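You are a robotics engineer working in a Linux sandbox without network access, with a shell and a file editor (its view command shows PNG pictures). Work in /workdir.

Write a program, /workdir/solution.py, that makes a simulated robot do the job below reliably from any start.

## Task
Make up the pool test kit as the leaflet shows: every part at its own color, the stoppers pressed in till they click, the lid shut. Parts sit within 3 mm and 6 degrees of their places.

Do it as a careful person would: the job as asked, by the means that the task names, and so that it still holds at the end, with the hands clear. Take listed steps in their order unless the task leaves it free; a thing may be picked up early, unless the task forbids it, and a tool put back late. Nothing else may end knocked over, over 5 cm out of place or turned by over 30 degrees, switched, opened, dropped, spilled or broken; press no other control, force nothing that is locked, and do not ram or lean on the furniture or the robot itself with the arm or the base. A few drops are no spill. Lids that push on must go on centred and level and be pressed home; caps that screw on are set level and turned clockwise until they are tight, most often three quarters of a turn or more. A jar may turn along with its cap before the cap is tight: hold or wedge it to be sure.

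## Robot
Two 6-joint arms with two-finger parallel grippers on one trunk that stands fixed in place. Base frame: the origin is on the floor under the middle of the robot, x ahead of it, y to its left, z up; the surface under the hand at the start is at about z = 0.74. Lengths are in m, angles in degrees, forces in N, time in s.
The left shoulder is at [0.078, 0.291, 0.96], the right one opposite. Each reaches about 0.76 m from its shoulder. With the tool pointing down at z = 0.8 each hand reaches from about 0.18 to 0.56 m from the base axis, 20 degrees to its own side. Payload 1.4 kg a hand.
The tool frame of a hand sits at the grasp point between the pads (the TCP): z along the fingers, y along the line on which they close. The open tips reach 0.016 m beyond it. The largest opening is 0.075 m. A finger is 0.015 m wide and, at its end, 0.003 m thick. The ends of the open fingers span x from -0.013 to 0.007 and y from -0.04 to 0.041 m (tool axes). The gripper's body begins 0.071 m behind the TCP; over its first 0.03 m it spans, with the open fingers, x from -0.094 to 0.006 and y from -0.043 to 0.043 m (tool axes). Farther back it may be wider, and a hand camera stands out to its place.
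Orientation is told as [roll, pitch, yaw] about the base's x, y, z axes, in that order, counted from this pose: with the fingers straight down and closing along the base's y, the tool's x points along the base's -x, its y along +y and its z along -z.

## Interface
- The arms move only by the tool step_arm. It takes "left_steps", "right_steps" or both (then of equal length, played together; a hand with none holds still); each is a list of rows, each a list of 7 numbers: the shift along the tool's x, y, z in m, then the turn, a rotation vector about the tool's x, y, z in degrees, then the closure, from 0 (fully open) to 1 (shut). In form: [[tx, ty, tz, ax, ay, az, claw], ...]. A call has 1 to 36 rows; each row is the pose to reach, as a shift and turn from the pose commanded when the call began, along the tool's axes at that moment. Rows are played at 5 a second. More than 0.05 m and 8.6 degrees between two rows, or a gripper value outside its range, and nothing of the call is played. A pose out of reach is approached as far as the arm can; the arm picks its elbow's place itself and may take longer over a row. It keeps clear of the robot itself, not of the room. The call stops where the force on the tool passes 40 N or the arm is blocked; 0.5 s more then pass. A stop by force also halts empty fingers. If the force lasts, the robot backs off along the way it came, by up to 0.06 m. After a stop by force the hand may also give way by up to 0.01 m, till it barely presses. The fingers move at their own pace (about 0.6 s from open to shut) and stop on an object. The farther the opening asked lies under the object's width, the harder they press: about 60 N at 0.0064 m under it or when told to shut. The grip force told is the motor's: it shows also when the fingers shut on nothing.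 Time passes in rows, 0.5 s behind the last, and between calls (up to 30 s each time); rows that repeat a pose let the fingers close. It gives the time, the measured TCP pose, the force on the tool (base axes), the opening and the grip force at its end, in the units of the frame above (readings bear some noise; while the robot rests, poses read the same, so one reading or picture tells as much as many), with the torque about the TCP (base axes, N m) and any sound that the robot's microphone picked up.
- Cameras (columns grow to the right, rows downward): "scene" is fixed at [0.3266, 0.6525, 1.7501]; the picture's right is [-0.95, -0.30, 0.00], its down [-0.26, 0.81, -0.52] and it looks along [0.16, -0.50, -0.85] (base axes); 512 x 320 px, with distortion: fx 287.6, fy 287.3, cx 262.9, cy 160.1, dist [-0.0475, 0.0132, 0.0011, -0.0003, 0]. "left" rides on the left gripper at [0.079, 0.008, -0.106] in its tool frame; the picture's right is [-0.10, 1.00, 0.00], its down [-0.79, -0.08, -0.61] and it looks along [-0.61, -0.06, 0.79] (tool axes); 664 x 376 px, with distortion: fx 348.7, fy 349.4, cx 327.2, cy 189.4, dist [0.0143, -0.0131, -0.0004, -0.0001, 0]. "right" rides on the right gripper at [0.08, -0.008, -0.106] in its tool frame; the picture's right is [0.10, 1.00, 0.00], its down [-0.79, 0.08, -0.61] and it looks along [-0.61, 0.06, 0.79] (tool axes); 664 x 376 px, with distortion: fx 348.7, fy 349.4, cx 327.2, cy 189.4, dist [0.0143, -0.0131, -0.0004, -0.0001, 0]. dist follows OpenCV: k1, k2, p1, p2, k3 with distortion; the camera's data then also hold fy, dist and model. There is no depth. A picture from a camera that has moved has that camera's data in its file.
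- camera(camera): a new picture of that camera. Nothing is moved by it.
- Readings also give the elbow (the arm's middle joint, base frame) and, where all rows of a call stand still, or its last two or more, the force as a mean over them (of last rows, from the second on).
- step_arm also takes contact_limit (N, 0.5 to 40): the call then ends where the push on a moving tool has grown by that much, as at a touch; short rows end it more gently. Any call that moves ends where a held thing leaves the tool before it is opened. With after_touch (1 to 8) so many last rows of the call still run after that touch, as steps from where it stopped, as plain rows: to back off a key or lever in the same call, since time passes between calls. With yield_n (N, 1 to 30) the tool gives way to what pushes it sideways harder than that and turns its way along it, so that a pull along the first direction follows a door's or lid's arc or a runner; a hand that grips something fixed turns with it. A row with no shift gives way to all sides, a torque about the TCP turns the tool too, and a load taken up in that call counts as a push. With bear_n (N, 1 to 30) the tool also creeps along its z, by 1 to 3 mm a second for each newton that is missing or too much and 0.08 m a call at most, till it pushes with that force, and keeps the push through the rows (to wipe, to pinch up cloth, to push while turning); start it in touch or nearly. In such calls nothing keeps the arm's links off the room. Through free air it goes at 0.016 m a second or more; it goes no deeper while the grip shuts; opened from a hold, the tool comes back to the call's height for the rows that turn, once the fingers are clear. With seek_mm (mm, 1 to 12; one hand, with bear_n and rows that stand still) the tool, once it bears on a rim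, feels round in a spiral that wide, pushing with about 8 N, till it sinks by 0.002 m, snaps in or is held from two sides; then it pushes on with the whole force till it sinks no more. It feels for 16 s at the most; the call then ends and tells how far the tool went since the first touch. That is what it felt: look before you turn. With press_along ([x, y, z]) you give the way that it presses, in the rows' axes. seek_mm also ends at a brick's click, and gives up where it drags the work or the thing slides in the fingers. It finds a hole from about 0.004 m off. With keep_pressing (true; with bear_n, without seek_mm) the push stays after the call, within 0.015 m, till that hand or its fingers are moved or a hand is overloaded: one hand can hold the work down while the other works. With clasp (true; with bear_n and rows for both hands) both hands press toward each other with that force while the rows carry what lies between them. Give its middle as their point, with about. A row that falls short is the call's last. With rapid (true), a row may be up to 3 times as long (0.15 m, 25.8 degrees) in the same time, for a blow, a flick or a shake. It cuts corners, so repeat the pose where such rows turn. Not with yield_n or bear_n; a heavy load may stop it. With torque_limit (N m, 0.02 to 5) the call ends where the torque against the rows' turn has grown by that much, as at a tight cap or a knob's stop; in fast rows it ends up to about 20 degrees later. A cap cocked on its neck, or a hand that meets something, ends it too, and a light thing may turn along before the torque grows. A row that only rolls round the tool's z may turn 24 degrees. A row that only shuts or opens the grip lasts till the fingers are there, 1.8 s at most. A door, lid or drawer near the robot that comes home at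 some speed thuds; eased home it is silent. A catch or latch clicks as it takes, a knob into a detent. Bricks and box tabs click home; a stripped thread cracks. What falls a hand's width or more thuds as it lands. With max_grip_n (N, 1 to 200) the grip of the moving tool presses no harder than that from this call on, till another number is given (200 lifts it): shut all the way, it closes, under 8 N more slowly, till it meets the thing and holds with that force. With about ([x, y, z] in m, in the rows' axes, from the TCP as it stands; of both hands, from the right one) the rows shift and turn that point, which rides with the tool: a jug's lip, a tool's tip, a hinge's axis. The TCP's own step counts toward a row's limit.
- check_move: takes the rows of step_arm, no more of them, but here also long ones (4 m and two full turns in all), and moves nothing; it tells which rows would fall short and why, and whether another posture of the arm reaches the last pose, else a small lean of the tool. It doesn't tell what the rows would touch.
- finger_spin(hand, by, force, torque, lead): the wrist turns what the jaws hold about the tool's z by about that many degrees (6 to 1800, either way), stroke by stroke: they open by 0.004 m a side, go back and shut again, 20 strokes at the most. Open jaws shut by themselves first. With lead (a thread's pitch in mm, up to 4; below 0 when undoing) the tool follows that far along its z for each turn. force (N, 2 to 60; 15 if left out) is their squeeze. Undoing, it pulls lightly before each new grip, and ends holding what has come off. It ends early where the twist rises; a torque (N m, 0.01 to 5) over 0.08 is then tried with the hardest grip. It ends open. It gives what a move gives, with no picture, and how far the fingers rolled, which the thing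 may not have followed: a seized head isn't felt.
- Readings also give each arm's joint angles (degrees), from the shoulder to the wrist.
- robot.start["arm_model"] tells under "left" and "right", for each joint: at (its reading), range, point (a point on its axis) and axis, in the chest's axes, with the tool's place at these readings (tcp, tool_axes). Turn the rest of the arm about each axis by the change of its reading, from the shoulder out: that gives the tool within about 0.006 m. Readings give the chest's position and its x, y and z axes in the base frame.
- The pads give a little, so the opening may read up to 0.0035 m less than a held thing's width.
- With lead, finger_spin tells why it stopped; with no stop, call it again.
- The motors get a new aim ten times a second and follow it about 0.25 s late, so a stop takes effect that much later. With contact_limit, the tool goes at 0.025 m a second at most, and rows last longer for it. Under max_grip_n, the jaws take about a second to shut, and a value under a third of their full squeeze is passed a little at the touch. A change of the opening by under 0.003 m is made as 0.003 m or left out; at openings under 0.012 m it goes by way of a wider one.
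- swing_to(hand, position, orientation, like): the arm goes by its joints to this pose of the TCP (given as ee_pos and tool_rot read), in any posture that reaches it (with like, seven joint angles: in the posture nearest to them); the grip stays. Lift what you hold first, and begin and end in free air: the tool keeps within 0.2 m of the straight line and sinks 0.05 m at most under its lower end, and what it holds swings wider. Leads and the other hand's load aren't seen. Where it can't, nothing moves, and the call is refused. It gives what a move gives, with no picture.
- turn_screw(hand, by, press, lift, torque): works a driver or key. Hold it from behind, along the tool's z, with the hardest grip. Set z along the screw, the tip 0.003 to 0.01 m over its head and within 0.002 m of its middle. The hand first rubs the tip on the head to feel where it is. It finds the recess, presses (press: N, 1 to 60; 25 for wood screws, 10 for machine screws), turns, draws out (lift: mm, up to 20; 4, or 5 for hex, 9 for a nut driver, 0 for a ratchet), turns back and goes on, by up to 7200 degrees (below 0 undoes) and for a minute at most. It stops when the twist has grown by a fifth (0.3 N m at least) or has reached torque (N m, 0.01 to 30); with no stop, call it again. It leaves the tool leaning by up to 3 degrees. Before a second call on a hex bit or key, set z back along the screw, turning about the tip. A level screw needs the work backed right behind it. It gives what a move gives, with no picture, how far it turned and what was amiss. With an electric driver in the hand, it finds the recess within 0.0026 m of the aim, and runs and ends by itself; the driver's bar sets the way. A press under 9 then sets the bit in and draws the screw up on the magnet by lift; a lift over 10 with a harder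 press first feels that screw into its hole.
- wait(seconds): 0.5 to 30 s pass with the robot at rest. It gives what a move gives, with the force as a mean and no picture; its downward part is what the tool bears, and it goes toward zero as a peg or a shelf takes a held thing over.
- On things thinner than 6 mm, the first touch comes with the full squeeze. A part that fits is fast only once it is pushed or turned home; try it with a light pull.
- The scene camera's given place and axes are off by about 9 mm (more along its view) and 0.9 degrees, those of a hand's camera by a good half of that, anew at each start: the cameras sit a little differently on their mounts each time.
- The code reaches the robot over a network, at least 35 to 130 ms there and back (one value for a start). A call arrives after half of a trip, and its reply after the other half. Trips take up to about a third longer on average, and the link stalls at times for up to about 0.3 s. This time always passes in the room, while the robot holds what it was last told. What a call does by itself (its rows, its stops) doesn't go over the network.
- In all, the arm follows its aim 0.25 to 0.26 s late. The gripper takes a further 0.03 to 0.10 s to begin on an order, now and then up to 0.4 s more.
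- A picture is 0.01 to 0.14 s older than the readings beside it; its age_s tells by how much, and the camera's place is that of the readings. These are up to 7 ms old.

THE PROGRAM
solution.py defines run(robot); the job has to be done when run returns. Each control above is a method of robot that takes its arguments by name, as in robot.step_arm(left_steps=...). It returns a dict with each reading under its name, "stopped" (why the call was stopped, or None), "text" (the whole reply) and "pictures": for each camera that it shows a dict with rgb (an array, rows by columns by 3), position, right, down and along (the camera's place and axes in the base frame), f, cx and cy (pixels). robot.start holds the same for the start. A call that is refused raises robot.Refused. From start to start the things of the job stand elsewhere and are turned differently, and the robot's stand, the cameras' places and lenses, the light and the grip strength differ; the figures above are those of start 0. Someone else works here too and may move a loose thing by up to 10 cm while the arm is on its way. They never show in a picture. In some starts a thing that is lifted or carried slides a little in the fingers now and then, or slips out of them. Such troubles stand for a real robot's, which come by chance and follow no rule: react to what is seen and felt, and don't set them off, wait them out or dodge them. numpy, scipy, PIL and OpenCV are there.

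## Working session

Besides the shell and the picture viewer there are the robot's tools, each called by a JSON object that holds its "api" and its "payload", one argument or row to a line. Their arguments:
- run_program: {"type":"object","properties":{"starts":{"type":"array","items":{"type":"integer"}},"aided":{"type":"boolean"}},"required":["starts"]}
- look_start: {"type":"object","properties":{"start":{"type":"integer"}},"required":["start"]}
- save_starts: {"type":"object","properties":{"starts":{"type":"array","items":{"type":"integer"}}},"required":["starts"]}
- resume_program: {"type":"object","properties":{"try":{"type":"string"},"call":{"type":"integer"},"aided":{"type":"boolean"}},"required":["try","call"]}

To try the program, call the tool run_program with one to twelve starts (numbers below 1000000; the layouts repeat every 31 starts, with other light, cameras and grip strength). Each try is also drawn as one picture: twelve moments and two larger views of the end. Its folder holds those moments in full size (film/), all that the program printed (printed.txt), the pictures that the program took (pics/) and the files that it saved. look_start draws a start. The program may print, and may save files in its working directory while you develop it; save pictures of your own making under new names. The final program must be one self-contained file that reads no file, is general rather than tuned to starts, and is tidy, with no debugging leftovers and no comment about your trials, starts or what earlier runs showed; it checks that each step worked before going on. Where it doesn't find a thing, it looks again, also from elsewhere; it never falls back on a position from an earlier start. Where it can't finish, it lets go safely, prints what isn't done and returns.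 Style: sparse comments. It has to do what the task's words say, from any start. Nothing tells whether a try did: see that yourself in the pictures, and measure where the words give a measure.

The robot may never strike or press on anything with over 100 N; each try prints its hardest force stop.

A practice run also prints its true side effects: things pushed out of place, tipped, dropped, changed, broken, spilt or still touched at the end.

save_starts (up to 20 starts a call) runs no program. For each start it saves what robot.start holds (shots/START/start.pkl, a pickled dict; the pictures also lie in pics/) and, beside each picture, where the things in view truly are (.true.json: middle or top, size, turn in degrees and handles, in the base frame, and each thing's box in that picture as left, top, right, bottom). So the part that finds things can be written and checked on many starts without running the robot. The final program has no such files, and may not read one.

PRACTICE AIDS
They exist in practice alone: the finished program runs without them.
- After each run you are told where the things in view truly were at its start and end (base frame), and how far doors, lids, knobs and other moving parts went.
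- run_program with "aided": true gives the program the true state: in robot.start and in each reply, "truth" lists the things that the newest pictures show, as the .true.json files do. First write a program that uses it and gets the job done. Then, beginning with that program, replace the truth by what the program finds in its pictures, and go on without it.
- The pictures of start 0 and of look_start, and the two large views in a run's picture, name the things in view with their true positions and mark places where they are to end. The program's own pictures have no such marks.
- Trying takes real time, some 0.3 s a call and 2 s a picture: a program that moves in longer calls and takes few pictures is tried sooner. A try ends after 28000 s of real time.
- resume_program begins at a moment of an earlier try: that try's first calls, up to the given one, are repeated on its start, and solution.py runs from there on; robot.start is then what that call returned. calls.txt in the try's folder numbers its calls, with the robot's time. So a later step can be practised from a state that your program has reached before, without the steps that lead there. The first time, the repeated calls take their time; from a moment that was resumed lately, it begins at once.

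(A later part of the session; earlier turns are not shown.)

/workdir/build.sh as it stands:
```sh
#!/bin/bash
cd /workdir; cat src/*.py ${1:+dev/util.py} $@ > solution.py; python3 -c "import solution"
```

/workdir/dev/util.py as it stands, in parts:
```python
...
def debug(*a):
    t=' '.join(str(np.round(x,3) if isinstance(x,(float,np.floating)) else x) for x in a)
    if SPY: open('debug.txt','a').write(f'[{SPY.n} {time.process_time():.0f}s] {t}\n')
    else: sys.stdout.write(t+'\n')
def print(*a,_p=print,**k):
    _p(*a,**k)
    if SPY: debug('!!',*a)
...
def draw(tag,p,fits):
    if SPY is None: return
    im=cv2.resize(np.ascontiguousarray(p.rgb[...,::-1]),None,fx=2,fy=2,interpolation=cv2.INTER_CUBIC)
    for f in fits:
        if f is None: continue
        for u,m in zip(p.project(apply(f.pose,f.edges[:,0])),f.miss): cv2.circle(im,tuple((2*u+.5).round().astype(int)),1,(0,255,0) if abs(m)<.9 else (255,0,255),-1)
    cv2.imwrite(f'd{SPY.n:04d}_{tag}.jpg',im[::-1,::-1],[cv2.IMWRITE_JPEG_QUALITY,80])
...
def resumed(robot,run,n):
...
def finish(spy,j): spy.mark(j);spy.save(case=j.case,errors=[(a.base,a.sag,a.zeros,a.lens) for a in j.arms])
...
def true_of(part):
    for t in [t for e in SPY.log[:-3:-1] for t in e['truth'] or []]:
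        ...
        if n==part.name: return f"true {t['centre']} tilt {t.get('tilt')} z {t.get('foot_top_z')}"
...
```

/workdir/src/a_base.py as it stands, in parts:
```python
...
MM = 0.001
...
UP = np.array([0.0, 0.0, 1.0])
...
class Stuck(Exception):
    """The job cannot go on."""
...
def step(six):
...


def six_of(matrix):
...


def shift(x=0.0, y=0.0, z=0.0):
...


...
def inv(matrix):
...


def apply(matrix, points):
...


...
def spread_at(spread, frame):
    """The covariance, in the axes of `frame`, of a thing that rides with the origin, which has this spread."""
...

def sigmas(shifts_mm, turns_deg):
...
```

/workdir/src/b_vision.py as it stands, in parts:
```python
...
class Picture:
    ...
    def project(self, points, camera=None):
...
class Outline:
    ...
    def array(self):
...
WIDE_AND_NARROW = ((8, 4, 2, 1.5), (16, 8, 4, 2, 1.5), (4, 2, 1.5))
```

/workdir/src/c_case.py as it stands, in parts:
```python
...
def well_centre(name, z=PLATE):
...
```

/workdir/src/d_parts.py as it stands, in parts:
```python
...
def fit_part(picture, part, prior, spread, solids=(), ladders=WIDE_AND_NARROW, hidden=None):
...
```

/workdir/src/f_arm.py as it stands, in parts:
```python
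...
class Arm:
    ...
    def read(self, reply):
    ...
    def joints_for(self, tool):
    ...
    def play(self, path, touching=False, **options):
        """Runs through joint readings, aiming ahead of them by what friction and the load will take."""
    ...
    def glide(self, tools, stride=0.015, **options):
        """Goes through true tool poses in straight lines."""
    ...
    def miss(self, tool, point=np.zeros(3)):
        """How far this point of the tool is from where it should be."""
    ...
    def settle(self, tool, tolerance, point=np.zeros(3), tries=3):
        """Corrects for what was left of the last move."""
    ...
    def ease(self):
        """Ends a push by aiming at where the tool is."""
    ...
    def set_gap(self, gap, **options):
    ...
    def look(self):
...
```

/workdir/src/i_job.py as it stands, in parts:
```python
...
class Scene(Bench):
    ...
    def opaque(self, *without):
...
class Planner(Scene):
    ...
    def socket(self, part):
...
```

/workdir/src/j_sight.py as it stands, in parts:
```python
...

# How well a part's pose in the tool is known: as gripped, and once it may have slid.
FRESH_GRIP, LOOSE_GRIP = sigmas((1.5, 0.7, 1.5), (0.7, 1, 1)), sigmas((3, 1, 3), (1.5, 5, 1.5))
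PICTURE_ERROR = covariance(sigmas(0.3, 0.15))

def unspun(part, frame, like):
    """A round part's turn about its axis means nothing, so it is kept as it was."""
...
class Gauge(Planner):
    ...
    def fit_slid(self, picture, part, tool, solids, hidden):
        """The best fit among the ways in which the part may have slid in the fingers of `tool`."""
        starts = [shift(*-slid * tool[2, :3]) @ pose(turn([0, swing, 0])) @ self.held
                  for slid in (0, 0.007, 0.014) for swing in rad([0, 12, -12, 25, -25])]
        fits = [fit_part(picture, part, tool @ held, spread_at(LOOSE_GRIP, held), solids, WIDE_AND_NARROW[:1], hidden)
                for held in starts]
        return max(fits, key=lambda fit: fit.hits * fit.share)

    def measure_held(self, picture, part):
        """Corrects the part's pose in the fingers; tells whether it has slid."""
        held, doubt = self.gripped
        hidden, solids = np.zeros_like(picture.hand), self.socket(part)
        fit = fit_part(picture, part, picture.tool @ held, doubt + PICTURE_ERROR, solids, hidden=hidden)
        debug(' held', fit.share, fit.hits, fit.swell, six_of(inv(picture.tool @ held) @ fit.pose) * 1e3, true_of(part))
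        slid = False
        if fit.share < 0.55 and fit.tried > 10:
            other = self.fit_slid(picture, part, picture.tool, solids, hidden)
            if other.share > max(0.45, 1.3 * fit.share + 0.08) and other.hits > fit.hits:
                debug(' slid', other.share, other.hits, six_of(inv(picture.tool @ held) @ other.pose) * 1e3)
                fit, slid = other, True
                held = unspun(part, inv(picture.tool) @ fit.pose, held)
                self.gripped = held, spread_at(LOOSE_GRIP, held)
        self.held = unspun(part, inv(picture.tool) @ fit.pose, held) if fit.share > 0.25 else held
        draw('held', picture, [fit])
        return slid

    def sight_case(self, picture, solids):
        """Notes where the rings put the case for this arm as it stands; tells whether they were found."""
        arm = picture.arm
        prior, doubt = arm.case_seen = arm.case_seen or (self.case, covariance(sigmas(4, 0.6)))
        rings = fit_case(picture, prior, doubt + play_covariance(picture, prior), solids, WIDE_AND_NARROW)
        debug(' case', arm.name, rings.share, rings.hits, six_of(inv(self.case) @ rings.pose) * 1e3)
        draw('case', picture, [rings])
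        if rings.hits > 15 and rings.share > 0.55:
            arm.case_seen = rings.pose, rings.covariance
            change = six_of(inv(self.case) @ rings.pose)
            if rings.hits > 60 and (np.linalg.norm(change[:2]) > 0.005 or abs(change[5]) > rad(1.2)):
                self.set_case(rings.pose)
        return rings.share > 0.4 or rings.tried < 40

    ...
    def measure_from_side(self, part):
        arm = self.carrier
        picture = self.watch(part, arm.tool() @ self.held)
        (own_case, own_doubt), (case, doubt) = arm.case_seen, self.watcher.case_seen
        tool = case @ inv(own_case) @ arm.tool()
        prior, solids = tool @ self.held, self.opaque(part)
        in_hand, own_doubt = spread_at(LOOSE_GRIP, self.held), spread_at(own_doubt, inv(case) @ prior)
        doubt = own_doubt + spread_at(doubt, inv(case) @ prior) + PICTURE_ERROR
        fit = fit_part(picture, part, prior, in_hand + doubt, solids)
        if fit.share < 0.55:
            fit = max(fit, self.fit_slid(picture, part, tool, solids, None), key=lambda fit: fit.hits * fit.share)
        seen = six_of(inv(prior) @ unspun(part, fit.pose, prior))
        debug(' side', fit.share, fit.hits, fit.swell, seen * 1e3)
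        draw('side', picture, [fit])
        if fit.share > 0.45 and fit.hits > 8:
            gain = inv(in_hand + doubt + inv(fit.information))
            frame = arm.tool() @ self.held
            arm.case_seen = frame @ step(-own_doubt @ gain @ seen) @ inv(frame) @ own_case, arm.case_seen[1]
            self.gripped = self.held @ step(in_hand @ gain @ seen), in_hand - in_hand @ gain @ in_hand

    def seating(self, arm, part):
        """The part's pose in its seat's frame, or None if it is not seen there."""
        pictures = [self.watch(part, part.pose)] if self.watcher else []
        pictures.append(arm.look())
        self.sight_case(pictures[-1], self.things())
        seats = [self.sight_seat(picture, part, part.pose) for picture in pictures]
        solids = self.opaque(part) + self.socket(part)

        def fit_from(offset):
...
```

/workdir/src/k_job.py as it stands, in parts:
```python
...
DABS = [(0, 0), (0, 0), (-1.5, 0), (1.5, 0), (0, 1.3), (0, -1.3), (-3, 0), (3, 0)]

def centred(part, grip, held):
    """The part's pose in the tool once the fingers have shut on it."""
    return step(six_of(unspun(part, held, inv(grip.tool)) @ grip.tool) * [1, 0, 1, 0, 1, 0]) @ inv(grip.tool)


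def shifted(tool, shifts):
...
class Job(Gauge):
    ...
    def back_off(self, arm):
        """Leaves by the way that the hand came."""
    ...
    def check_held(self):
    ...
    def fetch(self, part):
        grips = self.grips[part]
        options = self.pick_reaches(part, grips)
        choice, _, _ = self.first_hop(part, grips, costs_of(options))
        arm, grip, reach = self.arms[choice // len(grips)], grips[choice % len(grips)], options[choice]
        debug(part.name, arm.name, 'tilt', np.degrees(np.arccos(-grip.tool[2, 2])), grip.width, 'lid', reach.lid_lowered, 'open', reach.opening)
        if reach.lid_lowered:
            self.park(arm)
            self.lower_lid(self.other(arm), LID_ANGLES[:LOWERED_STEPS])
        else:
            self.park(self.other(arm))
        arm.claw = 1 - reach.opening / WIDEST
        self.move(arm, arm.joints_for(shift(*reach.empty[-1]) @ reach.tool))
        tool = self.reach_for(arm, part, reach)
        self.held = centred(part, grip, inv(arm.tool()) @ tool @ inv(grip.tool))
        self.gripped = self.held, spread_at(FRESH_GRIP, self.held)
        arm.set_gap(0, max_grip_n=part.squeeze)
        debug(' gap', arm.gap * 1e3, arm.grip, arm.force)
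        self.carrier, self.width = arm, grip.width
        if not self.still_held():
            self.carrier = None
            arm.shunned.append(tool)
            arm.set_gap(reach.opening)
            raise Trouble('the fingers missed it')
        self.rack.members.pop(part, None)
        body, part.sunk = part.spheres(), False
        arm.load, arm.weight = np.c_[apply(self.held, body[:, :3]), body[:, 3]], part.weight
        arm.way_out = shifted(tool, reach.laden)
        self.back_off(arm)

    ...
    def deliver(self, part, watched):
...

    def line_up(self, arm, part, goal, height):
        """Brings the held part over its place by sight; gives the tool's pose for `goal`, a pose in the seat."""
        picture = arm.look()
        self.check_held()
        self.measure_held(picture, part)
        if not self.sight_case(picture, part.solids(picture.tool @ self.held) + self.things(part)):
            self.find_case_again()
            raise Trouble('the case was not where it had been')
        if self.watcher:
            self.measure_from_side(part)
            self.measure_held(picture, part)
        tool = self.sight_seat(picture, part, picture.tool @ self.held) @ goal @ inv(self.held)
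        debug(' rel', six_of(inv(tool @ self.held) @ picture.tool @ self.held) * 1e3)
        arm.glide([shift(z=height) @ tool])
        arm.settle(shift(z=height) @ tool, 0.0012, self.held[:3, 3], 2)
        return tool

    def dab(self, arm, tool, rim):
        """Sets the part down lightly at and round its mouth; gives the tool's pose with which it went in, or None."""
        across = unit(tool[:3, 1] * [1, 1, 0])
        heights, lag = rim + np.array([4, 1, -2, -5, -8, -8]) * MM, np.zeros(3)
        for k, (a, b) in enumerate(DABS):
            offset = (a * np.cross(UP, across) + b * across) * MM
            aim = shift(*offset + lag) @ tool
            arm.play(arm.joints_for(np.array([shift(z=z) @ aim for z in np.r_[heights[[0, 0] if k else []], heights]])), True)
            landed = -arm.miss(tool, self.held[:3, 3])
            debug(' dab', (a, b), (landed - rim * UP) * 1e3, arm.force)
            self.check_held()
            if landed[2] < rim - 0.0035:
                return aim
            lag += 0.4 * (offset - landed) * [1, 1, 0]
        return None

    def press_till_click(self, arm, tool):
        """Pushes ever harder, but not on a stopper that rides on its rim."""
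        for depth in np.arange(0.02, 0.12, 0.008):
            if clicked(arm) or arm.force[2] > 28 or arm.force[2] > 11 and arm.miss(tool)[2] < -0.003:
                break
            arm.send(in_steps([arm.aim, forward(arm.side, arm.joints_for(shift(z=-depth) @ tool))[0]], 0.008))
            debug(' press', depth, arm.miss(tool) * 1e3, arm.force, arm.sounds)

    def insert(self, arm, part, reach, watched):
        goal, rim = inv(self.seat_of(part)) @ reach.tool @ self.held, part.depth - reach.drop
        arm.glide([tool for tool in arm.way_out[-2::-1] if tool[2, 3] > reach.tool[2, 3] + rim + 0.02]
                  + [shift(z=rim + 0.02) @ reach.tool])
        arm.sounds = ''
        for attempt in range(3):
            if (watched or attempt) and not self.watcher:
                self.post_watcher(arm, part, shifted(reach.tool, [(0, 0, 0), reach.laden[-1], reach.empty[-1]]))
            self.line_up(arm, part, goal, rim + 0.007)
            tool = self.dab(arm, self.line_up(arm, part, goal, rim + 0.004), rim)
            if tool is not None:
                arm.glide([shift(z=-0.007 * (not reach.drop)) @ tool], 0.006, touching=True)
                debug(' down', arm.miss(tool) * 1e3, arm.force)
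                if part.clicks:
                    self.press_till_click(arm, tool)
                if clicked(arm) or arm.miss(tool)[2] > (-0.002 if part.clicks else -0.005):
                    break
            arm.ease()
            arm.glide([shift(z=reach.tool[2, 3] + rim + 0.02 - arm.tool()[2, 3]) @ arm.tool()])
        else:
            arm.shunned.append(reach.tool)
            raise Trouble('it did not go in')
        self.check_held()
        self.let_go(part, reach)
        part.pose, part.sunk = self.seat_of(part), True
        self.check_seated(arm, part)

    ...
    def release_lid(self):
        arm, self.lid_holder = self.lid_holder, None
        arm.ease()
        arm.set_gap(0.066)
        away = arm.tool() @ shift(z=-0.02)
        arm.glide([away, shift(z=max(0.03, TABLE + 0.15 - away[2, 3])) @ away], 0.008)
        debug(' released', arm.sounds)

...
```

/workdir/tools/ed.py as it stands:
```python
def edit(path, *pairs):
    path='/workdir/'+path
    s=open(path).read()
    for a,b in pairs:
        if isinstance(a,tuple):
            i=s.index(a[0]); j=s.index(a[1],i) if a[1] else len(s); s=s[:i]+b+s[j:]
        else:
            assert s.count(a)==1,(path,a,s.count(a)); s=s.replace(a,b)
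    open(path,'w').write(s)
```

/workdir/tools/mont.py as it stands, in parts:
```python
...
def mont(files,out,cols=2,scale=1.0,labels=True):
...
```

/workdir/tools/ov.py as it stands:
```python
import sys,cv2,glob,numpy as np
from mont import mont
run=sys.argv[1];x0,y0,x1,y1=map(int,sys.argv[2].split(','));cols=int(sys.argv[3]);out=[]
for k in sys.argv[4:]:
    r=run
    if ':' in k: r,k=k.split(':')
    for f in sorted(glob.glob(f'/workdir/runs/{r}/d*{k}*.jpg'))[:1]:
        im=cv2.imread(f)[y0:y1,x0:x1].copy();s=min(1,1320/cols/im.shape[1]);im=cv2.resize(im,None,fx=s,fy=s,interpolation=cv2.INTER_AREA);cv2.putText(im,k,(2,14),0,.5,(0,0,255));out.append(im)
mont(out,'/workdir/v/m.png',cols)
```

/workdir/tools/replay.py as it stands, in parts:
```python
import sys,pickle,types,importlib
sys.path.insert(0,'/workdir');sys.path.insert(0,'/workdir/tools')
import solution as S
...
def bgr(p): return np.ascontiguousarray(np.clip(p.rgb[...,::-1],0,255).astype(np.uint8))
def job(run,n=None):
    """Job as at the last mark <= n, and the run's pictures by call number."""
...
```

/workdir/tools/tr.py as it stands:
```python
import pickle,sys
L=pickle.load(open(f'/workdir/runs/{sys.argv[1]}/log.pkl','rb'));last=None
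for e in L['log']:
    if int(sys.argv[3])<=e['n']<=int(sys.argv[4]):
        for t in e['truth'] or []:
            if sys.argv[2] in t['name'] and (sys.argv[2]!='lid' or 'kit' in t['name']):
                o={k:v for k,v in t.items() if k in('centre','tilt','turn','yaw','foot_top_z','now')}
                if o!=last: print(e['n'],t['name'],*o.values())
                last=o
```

```bash
cd /workdir
cd tools; python3 mv.py 023_start0 204 210 r 80; python3 mv.py 023_start0 241 247 r 80; python3 mv.py 023_start5 222 228 r 80; python3 tr.py 023_start0 stirrer 190 260 | head -20;  rm -f ../v/m.png; python3 ov.py 023_start0 300,150,1100,752 3 0201_side 0211_doneleft 0213_doneright 0248_doneleft 0250_doneleft 0213_doneleft 023_start5:0231_doneleft 023_start5:0231_doneright; ls ../runs/023_start0/d021*
```

```text
204 step 2 cmd [-0.3 -0.2 -0.3] tcp [0. 0. 0.] tip [0. 0. 0.] F [-2.2 -1.2  0.9]
205 step 6 cmd [ -0.4  -0.6 -11.8] tcp [-0.3  0.3 -9.9] tip [-0.3  0.3 -9.9] F [ 0.2  0.7 -0.1]
206 step 6 cmd [ -0.5  -1.  -24. ] tcp [ -0.4   0.9 -28. ] tip [ -0.1   1.1 -28. ] F [1.4 0.7 4.6]
207 step 2 cmd [0.  1.4 7.5] tcp [ -0.    0.4 -27.6] tip [  0.3   0.7 -27.6] F [-0.7 -0.9  0.3]
208 step 2 cmd [-0. -0. -0.] tcp [ -0.3   0.4 -27.9] tip [ -0.1   0.5 -27.9] F [ 0.2 -0.1  0.5]
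209 step 7 cmd [-29.  -23.6  76.5] tcp [-32.7 -25.   41.4] tip [-32.9 -25.2  41.4] F [ 2.   1.2 -0.1]
210 wait 0 cmd [0. 0. 0.] tcp [-32.5 -24.9  41.5] tip [-32.6 -25.1  41.5] F [0.6 0.9 0.2]
241 step 2 cmd [0.2 0.  0.7] tcp [0. 0. 0.] tip [0. 0. 0.] F [-0.1  0.2  0.5]
242 step 6 cmd [ -0.   -0.4 -11.4] tcp [ 1.3  0.8 -6.3] tip [ 2.2  1.5 -6.2] F [ 0.3 -0.8  0.1]
243 step 6 cmd [ -0.5  -1.  -24. ] tcp [  1.4   0.5 -28.6] tip [  2.3   1.1 -28.6] F [0. 0. 2.]
244 step 2 cmd [1.1 0.7 5.9] tcp [  1.5   0.7 -27.7] tip [  2.5   1.3 -27.7] F [4.4 2.3 0.6]
245 step 2 cmd [ 0.  0. -0.] tcp [  1.4   0.6 -28.3] tip [  2.2   1.2 -28.3] F [0.2 0.1 0.9]
246 step 8 cmd [-30.8 -23.2  76.2] tcp [-29.4 -22.6  45.4] tip [-28.3 -22.   45.5] F [1.4 0.7 0.1]
247 wait 0 cmd [0. 0. 0.] tcp [-29.6 -22.8  45.2] tip [-28.6 -22.2  45.2] F [1.1 0.8 0.6]
222 step 2 cmd [ 1.1 -1.  -2.1] tcp [0. 0. 0.] tip [0. 0. 0.] F [-0.3  0.4 -0.2]
223 step 6 cmd [  0.2  -0.5 -12.3] tcp [  0.2  -0.2 -12.1] tip [  0.1  -0.4 -12.1] F [-0.8  0.3  0.5]
224 step 6 cmd [  0.6  -0.5 -24.1] tcp [  1.    0.1 -31.8] tip [  1.1   0.1 -31.8] F [-1.7 -0.2  3.3]
225 step 2 cmd [0.9 0.7 4.9] tcp [  0.9   0.1 -31.4] tip [  1.    0.1 -31.4] F [-2.  -0.7  0.6]
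226 step 2 cmd [ 0.  0. -0.] tcp [  1.7   0.4 -31.2] tip [  2.1   0.5 -31.2] F [-0.1 -0.1  0.1]
227 step 8 cmd [-40.3 -12.2  74.4] tcp [-38.1 -14.6  39. ] tip [-38.2 -14.6  39. ] F [-3.  -1.7 -1.4]
228 wait 0 cmd [0. 0. 0.] tcp [-38.1 -14.6  39.1] tip [-38.1 -14.7  39.1] F [ 1.2 -0.3 -1.9]
192 stirrer [0.49, 0.011, 0.84] -91.0 0 [0.794, 0.886]
199 stirrer [0.488, 0.011, 0.822] -91.0 0 [0.776, 0.868]
201 stirrer [0.489, 0.011, 0.822] -91.0 0 [0.776, 0.868]
211 stirrer [0.488, 0.006, 0.79] -92.0 6 [0.743, 0.837]
226 stirrer [0.486, 0.006, 0.896] -92.0 6 [0.85, 0.943]
231 stirrer [0.494, 0.013, 0.835] -92.0 0 [0.789, 0.881]
236 stirrer [0.49, 0.01, 0.82] -93.0 1 [0.774, 0.866]
248 stirrer [0.491, 0.01, 0.79] -93.0 0 [0.744, 0.836]
../runs/023_start0/d0211_case.jpg
../runs/023_start0/d0213_case.jpg
../runs/023_start0/d0213_doneleft.jpg
../runs/023_start0/d0213_doneright.jpg
../runs/023_start0/d0217_see.jpg
```

```bash
cd /workdir && cat > /tmp/e2.py <<'EOF'
import sys; sys.path.insert(0,'/workdir/tools')
from ed import edit
edit('src/j_sight.py',
(("# How well a part's pose","PICTURE_ERROR"),
'''# How well a part's pose in the tool is known: across the pads, along them, and along them once it may have slid.
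PINNED, FRESH, LOOSE = sigmas((0, 0.7, 0), (0.6, 0, 0.8)), sigmas((1.5, 0, 1.5), (0, 1, 0)), sigmas((3, 0, 3), (0, 5, 0))
'''),
("spread_at(LOOSE_GRIP, held), solids, WIDE_AND_NARROW[:1], hidden)","spread_at(PINNED + LOOSE, held), solids, WIDE_AND_NARROW[:1], hidden)"),
(("    def measure_held(","    def sight_case("),
'''    def measure_held(self, picture, part):
        """Corrects the part's pose in the fingers; tells whether it may have slid."""
        held, doubt = self.gripped
        hidden, solids = np.zeros_like(picture.hand), self.socket(part)
        fit = fit_part(picture, part, picture.tool @ held, doubt + spread_at(PINNED, held) + PICTURE_ERROR, solids, hidden=hidden)
        debug(' held', fit.share, fit.hits, fit.swell, six_of(inv(picture.tool @ held) @ fit.pose) * 1e3, true_of(part))
        self.held = unspun(part, inv(picture.tool) @ fit.pose, held) if fit.share > 0.25 else held
        draw('held', picture, [fit])
        if self.watcher or part.snug or fit.share > 0.55:
            return False
        other = self.fit_slid(picture, part, picture.tool, solids, hidden)
        return fit.hits < 10 or other.share > 1.3 * fit.share + 0.08

'''),
(("        prior, solids = tool @ self.held","    def seating("),
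'''        self.held = self.gripped[0]
        prior, solids = tool @ self.held, self.opaque(part)
        loose, own_doubt = spread_at(LOOSE, self.held), spread_at(own_doubt, inv(case) @ prior)
        doubt = loose + spread_at(PINNED, self.held) + own_doubt + spread_at(doubt, inv(case) @ prior) + PICTURE_ERROR
        fit = fit_part(picture, part, prior, doubt, solids)
        if fit.share < 0.55:
            fit = max(fit, self.fit_slid(picture, part, tool, solids, None), key=lambda fit: fit.hits * fit.share)
        seen = six_of(inv(prior) @ unspun(part, fit.pose, prior))
        debug(' side', fit.share, fit.hits, fit.swell, seen * 1e3)
        draw('side', picture, [fit])
        if fit.share > 0.45 and fit.hits > 8:
            gain = inv(doubt + inv(fit.information))
            frame = arm.tool() @ self.held
            arm.case_seen = frame @ step(-own_doubt @ gain @ seen) @ inv(frame) @ own_case, arm.case_seen[1]
            self.gripped = self.held @ step(loose @ gain @ seen), loose - loose @ gain @ loose

'''))
edit('src/k_job.py',
(("DABS = ","def centred"),
"DABS = [(0, 0), (0, 0), (-1.7, 0), (1.7, 0), (0, 1.5), (0, -1.5), (-2.5, 1.7), (2.5, -1.7), (2.5, 1.7), (-2.5, -1.7), (-4, 0), (4, 0)]\n\n\n"),
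("spread_at(FRESH_GRIP, self.held)","spread_at(FRESH, self.held)"),
("    def line_up(self, arm, part, goal, height):\n        \"\"\"Brings the held part over its place by sight; gives the tool's pose for `goal`, a pose in the seat.\"\"\"",
 "    def aim_at(self, arm, part, goal):\n        \"\"\"The tool's pose, by sight, that brings the held part to `goal`, a pose in its seat.\"\"\""),
("""        arm.glide([shift(z=height) @ tool])
        arm.settle(shift(z=height) @ tool, 0.0012, self.held[:3, 3], 2)
""",""),
(("        heights, lag = rim","    def press_till_click"),
'''        lag = np.zeros(3)
        for a, b in DABS:
            offset = (a * np.cross(UP, across) + b * across) * MM
            aim = shift(*offset + lag) @ tool
            arm.play(arm.joints_for(np.array([shift(z=rim + z * MM) @ aim for z in (5, 5, 2, -2, -6, -10, -10)])), True)
            landed = -arm.miss(tool, self.held[:3, 3])
            debug(' dab', (a, b), (landed - rim * UP) * 1e3, arm.force)
            self.check_held()
            if landed[2] < rim - min(0.005, 0.55 * rim):
                return aim
            lag += 0.25 * (offset - landed) * [1, 1, 0]
        return None

'''),
("""        for attempt in range(3):
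""","""        for attempt in range(2):
"""),
("""            self.line_up(arm, part, goal, rim + 0.007)
            tool = self.dab(arm, self.line_up(arm, part, goal, rim + 0.004), rim)
""","""            arm.glide([shift(z=rim + 0.006) @ self.aim_at(arm, part, goal)], 0.007)
            tool = self.dab(arm, self.aim_at(arm, part, goal), rim)
"""),
("(-0.002 if part.clicks else -0.005)","(-0.002 if part.clicks else -0.007)"),
(("        away = arm.tool() @ shift(z=-0.02)","        debug(' released'"),
"        arm.glide([arm.tool() @ shift(z=-0.02)], 0.008)\n"),
)
EOF
python3 /tmp/e2.py && cat > dev/x7.py <<'EOF'
RUN,MARK=open('/workdir/dev/which.txt').read().split()
def run(robot):
    spy,j=resumed(robot,RUN,int(MARK));part=j.parts['stirrer']
    count=[0]
    def let_go(part,reach):
        arm=j.carrier;kind=['plain','soft','high','slow'][count[0]%4];count[0]+=1
        if kind=='high': arm.glide([shift(z=.002)@arm.tool()],.001)
        else: arm.ease()
        part.pose, part.lost = arm.tool() @ j.held, False
        j.carrier, arm.load, arm.weight = None, np.zeros((0, 4)), 0.0
        arm.way_out = shifted(arm.tool(), reach.empty)
        if kind=='soft': arm.set_gap(0,max_grip_n=2);debug('soft',arm.gap,arm.grip)
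        if kind=='slow': arm.set_gap(.0165);debug('slow',arm.gap,arm.grip)
        arm.set_gap(reach.opening);arm.look();debug('REL',kind,arm.gap,true_of(part))
        j.back_off(arm)
    def check(arm,part):
        arm.look();debug('    AFTER',true_of(part))
        if count[0]>=16: raise Stuck('end')
    j.let_go=let_go;j.check_seated=check;part.snug=False
    try:
        for _ in range(16):
            j.fetch(part);j.deliver(part,False)
    except (Stuck,Trouble) as e: print(e)
    finally: finish(spy,j)
EOF
echo "023_start0 82" > dev/which.txt; ./build.sh dev/x7.py
```

```text
(no output)
```

{"api": "resume_program", "payload": {
  "try": "023_start0",
  "call": 82,
  "aided": true
}}

```text
start 0: the program ran to its end; ended at 665 s after 439 calls; force stops 0; side effects: none; picture: runs/025_start0/film.png
truly, at the start (base frame, m): green reagent bottle middle [0.336, 0.347, 0.782], turned 141.0 degrees; red reagent bottle middle [0.437, 0.454, 0.782], turned -66.0 degrees; purple reagent bottle middle [0.326, 0.143, 0.782], turned 30.0 degrees; yellow reagent bottle middle [0.492, 0.375, 0.782], turned 167.0 degrees; black reagent bottle middle [0.593, 0.447, 0.782], turned -20.0 degrees; blue reagent bottle middle [0.448, 0.316, 0.782], turned 129.0 degrees; pink reagent bottle middle [0.429, 0.523, 0.782], turned 13.0 degrees; orange reagent bottle middle [0.607, 0.551, 0.782], turned -2.0 degrees; large brown reagent bottle middle [0.438, -0.341, 0.788], turned 107.0 degrees; large white reagent bottle middle [0.675, -0.304, 0.788], turned -121.0 degrees; twin comparator block middle [0.691, -0.116, 0.78], turned -106.0 degrees; red color slide middle [0.505, -0.119, 0.79], turned -114.0 degrees; yellow color slide middle [0.526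, -0.074, 0.79], turned -114.0 degrees; sample tube middle [0.343, -0.269, 0.778], turned 119.0 degrees; stirrer middle [0.486, -0.166, 0.792], turned -114.0 degrees; red stopper middle [0.389, -0.051, 0.751], turned 92.0 degrees
truly, at the end (base frame, m): green reagent bottle middle [0.336, 0.347, 0.782], turned 141.0 degrees; red reagent bottle middle [0.437, 0.454, 0.782], turned -66.0 degrees; purple reagent bottle middle [0.326, 0.143, 0.782], turned 30.0 degrees; yellow reagent bottle middle [0.492, 0.375, 0.782], turned 167.0 degrees; black reagent bottle middle [0.593, 0.447, 0.782], turned -20.0 degrees; blue reagent bottle middle [0.448, 0.316, 0.782], turned 129.0 degrees; pink reagent bottle middle [0.429, 0.523, 0.782], turned 13.0 degrees; orange reagent bottle middle [0.607, 0.551, 0.782], turned -2.0 degrees; large white reagent bottle middle [0.675, -0.304, 0.788], turned -121.0 degrees; twin comparator block middle [0.691, -0.116, 0.78], turned -106.0 degrees; yellow color slide middle [0.525, -0.075, 0.79], turned -115.0 degrees; sample tube middle [0.343, -0.269, 0.778], turned 119.0 degrees; stirrer middle [0.486, 0.006, 0.79], turned -105.0 degrees; red stopper middle [0.389, -0.051, 0.751], turned 92.0 degrees; yellow stopper middle [0.405, -0.178, 0.751], turned 54.0 degrees; teal stopper middle [0.396, -0.113, 0.751], turned -15.0 degrees
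end
```

```bash
cd /workdir; grep "REL\|AFTER\|dab\|soft\|slow\|down" runs/025_start0/debug.txt | sed -E 's/\[ +/[/g; s/ +/ /g' | cut -c1-110 | awk '/AFTER/{print; next}{printf "%s | ", $0}' | sed -E 's/\[[0-9]+ [0-9]+s\]//g; s/ z \[[^]]*\]//g' | cut -c1-330
```

```text
 dab (0, 0) [0.96 1.89 -7.81] [-0.1 -0.1 0.4] |  down [-1.43 -0.54 0.43] [0. 0.4 4.2] |  REL plain 0.024 true [0.491, 0.01, 0.79] tilt 0 |  AFTER true [0.491, 0.01, 0.79] tilt 0
 dab (0, 0) [6.1 4.89 -0.18] [2.1 0.7 4. ] |  dab (0, 0) [-0.23 -1.75 -9.54] [-0.3 1.1 0.2] |  down [-0.45 -1.24 -0.87] [0.1 0.1 4.8] |  soft 0.013 6.8 |  REL soft 0.024 true [0.487, 0.01, 0.79] tilt 5 |  AFTER true [0.487, 0.01, 0.79] tilt 5
 dab (0, 0) [0.15 0.24 -7.14] [-0.7 0.1 0.8] |  down [-1.79 -0.22 0.57] [-2.9 -0.9 2.3] |  REL high 0.024 true [0.488, 0.007, 0.79] tilt 4 |  AFTER true [0.488, 0.007, 0.79] tilt 4
 dab (0, 0) [4.72 2.53 -0.69] [1.7 2. 3.5] |  dab (0, 0) [3.5 2.13 -0.94] [1.7 0.8 4.1] |  dab (-1.7, 0) [-0.98 -0.14 -7.54] [1.6 0.8 1.4] |  down [-0.23 1.14 0.08] [-2.5 -0.8 3.8] |  slow 0.016 0.0 |  REL slow 0.024 true [0.491, 0.01, 0.79] tilt 0 |  AFTER true [0.491, 0.01, 0.79] tilt 0
 dab (0, 0) [4.5 4.15 -0.51] [1.2 0.6 3.6] |  dab (0, 0) [0.23 -1.37 -9.6 ] [-0.9 -0.9 1.5] |  down [-0.82 -0.95 0.04] [1.6 1.6 8.6] |  REL plain 0.024 true [0.491, 0.01, 0.79] tilt 0 |  AFTER true [0.491, 0.01, 0.79] tilt 0
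 dab (0, 0) [-0.17 -1.05 -9.7 ] [0.9 0.3 0.1] |  down [0.28 -0.62 -0.22] [2.4 0.4 5.3] |  soft 0.013 6.6 |  REL soft 0.024 true [0.488, 0.006, 0.79] tilt 6 |  AFTER true [0.488, 0.006, 0.79] tilt 6
 dab (0, 0) [-0.59 -0.46 -0.21] [5.8 3.8 4.9] |  dab (0, 0) [1.05 1.94 -0.92] [1.9 0.9 5.7] |  dab (-1.7, 0) [-0.41 -0.9 -0.66] [-0.8 -0.5 3.5] |  dab (1.7, 0) [-3.79 -3.35 -11.09] [-2.2 -1.8 0.1] |  down [1.22 2.56 -0.63] [-1.9 -1.5 5.1] |  REL high 0.024 true [0.488, 0.007, 0.79] tilt 4 |  AFTER true [0.488, 0.007, 0.79] tilt 
 dab (0, 0) [1.11 1.78 -1.38] [2.9 1.7 5.5] |  dab (0, 0) [-1.6 -2.42 -10.38] [0.2 0. 0. ] |  down [1.98 -0.17 0.04] [3.1 1.8 7. ] |  slow 0.016 0.1 |  REL slow 0.024 true [0.487, 0.006, 0.79] tilt 8 |  AFTER true [0.487, 0.006, 0.79] tilt 8
 dab (0, 0) [1.24 -0.92 -9.83] [5.9 3.1 0.4] |  down [-0.33 -2.27 0.14] [5.5 3.8 3.1] |  REL plain 0.024 true [0.487, 0.007, 0.79] tilt 7 |  AFTER true [0.487, 0.007, 0.79] tilt 7
 dab (0, 0) [-0.74 -0.48 -10.71] [0.8 0.8 0.7] |  down [-0.15 -0.55 -0.04] [1.7 0.3 4.8] |  soft 0.013 6.3 |  REL soft 0.024 true [0.487, 0.007, 0.79] tilt 7 |  AFTER true [0.487, 0.007, 0.79] tilt 7
 dab (0, 0) [-0.13 -0.27 -3.92] [-1.3 -0.5 2.2] |  dab (0, 0) [2.27 1.86 -0.64] [0.6 0.8 4.5] |  dab (-1.7, 0) [0.64 -1.39 -8.16] [-0.4 0. -1.9] |  down [1.76 0.52 -0.17] [-0.5 -0.8 5.2] |  REL high 0.024 true [0.487, 0.006, 0.79] tilt 8 |  AFTER true [0.487, 0.006, 0.79] tilt 8
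 dab (0, 0) [1.41 0.58 -10.74] [0. 1. 1.4] |  down [-2.34 -1.3 -0.15] [0.8 0. 5. ] |  slow 0.016 0.0 |  REL slow 0.024 true [0.487, 0.006, 0.79] tilt 8 |  AFTER true [0.487, 0.006, 0.79] tilt 8
 dab (0, 0) [1.14 -0.53 -11.04] [-1.3 0.4 2.2] |  down [-0.87 -1.6 -1.32] [0.6 0.6 4. ] |  REL plain 0.024 true [0.487, 0.006, 0.79] tilt 8 |  AFTER true [0.487, 0.006, 0.79] tilt 8
 dab (0, 0) [0.48 0.58 -8.81] [1.1 0.4 0.8] |  down [-2.02 -0.43 -1.26] [1.6 0.7 4.6] |  soft 0.013 6.7 |  REL soft 0.024 true [0.487, 0.006, 0.79] tilt 8 |  AFTER true [0.487, 0.006, 0.79] tilt 8
 dab (0, 0) [1.22 1.55 -7.99] [0.2 0.6 0.6] |  down [-1.77 -0.53 -1.62] [1.7 -0.2 3.7] |  REL high 0.024 true [0.487, 0.006, 0.79] tilt 8 |  AFTER true [0.487, 0.006, 0.79] tilt 8
 dab (0, 0) [-0.02 -0.11 -8.61] [0.6 0.2 1. ] |  down [-1.13 -0.92 -1.22] [0. -0.6 4.8] |  slow 0.016 0.0 |  REL slow 0.024 true [0.486, 0.006, 0.79] tilt 8 |  AFTER true [0.486, 0.006, 0.79] tilt 8
```

```bash
cd /workdir/tools && cat > /tmp/v1.py <<'EOF'
import sys; sys.path.insert(0,'/workdir/tools')
from replay import *
out=[]
for run,n in(('023_start0',194),('023_start0',192),('023_start4',268),('023_start5',214)):
    j,pics,L=job(run,n);p=pics[n];c=p.project(apply(j.case,well_centre('grey',.075)))
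    x,y=map(int,c);im=bgr(p)[max(y-90,0):y+90,max(x-60,0):x+60][::-1,::-1];out.append(cv2.resize(im,(360,540),interpolation=cv2.INTER_CUBIC))
mont(out,'/workdir/v/m.png',4)
EOF
rm -f ../v/m.png; python3 /tmp/v1.py; ls ../v/m.png
```

```text
../v/m.png
```

```bash
cd /workdir; ls; wc -l src/*.py dev/*.py
```

```text
build.sh
dev
pics
runs
shots
solution.py
src
start0
tools
v
   260 src/a_base.py
   181 src/b_vision.py
   136 src/c_case.py
   425 src/d_parts.py
    84 src/e_space.py
   213 src/f_arm.py
   160 src/g_survey.py
   151 src/h_plan.py
   224 src/i_job.py
   156 src/j_sight.py
   344 src/k_job.py
    19 src/l_run.py
     9 dev/collect.py
     1 dev/none.py
     1 dev/short.py
    71 dev/util.py
    14 dev/x1.py
     6 dev/x2.py
    25 dev/x3.py
    23 dev/x4.py
    26 dev/x5.py
    52 dev/x6.py
    24 dev/x7.py
  2605 total
```

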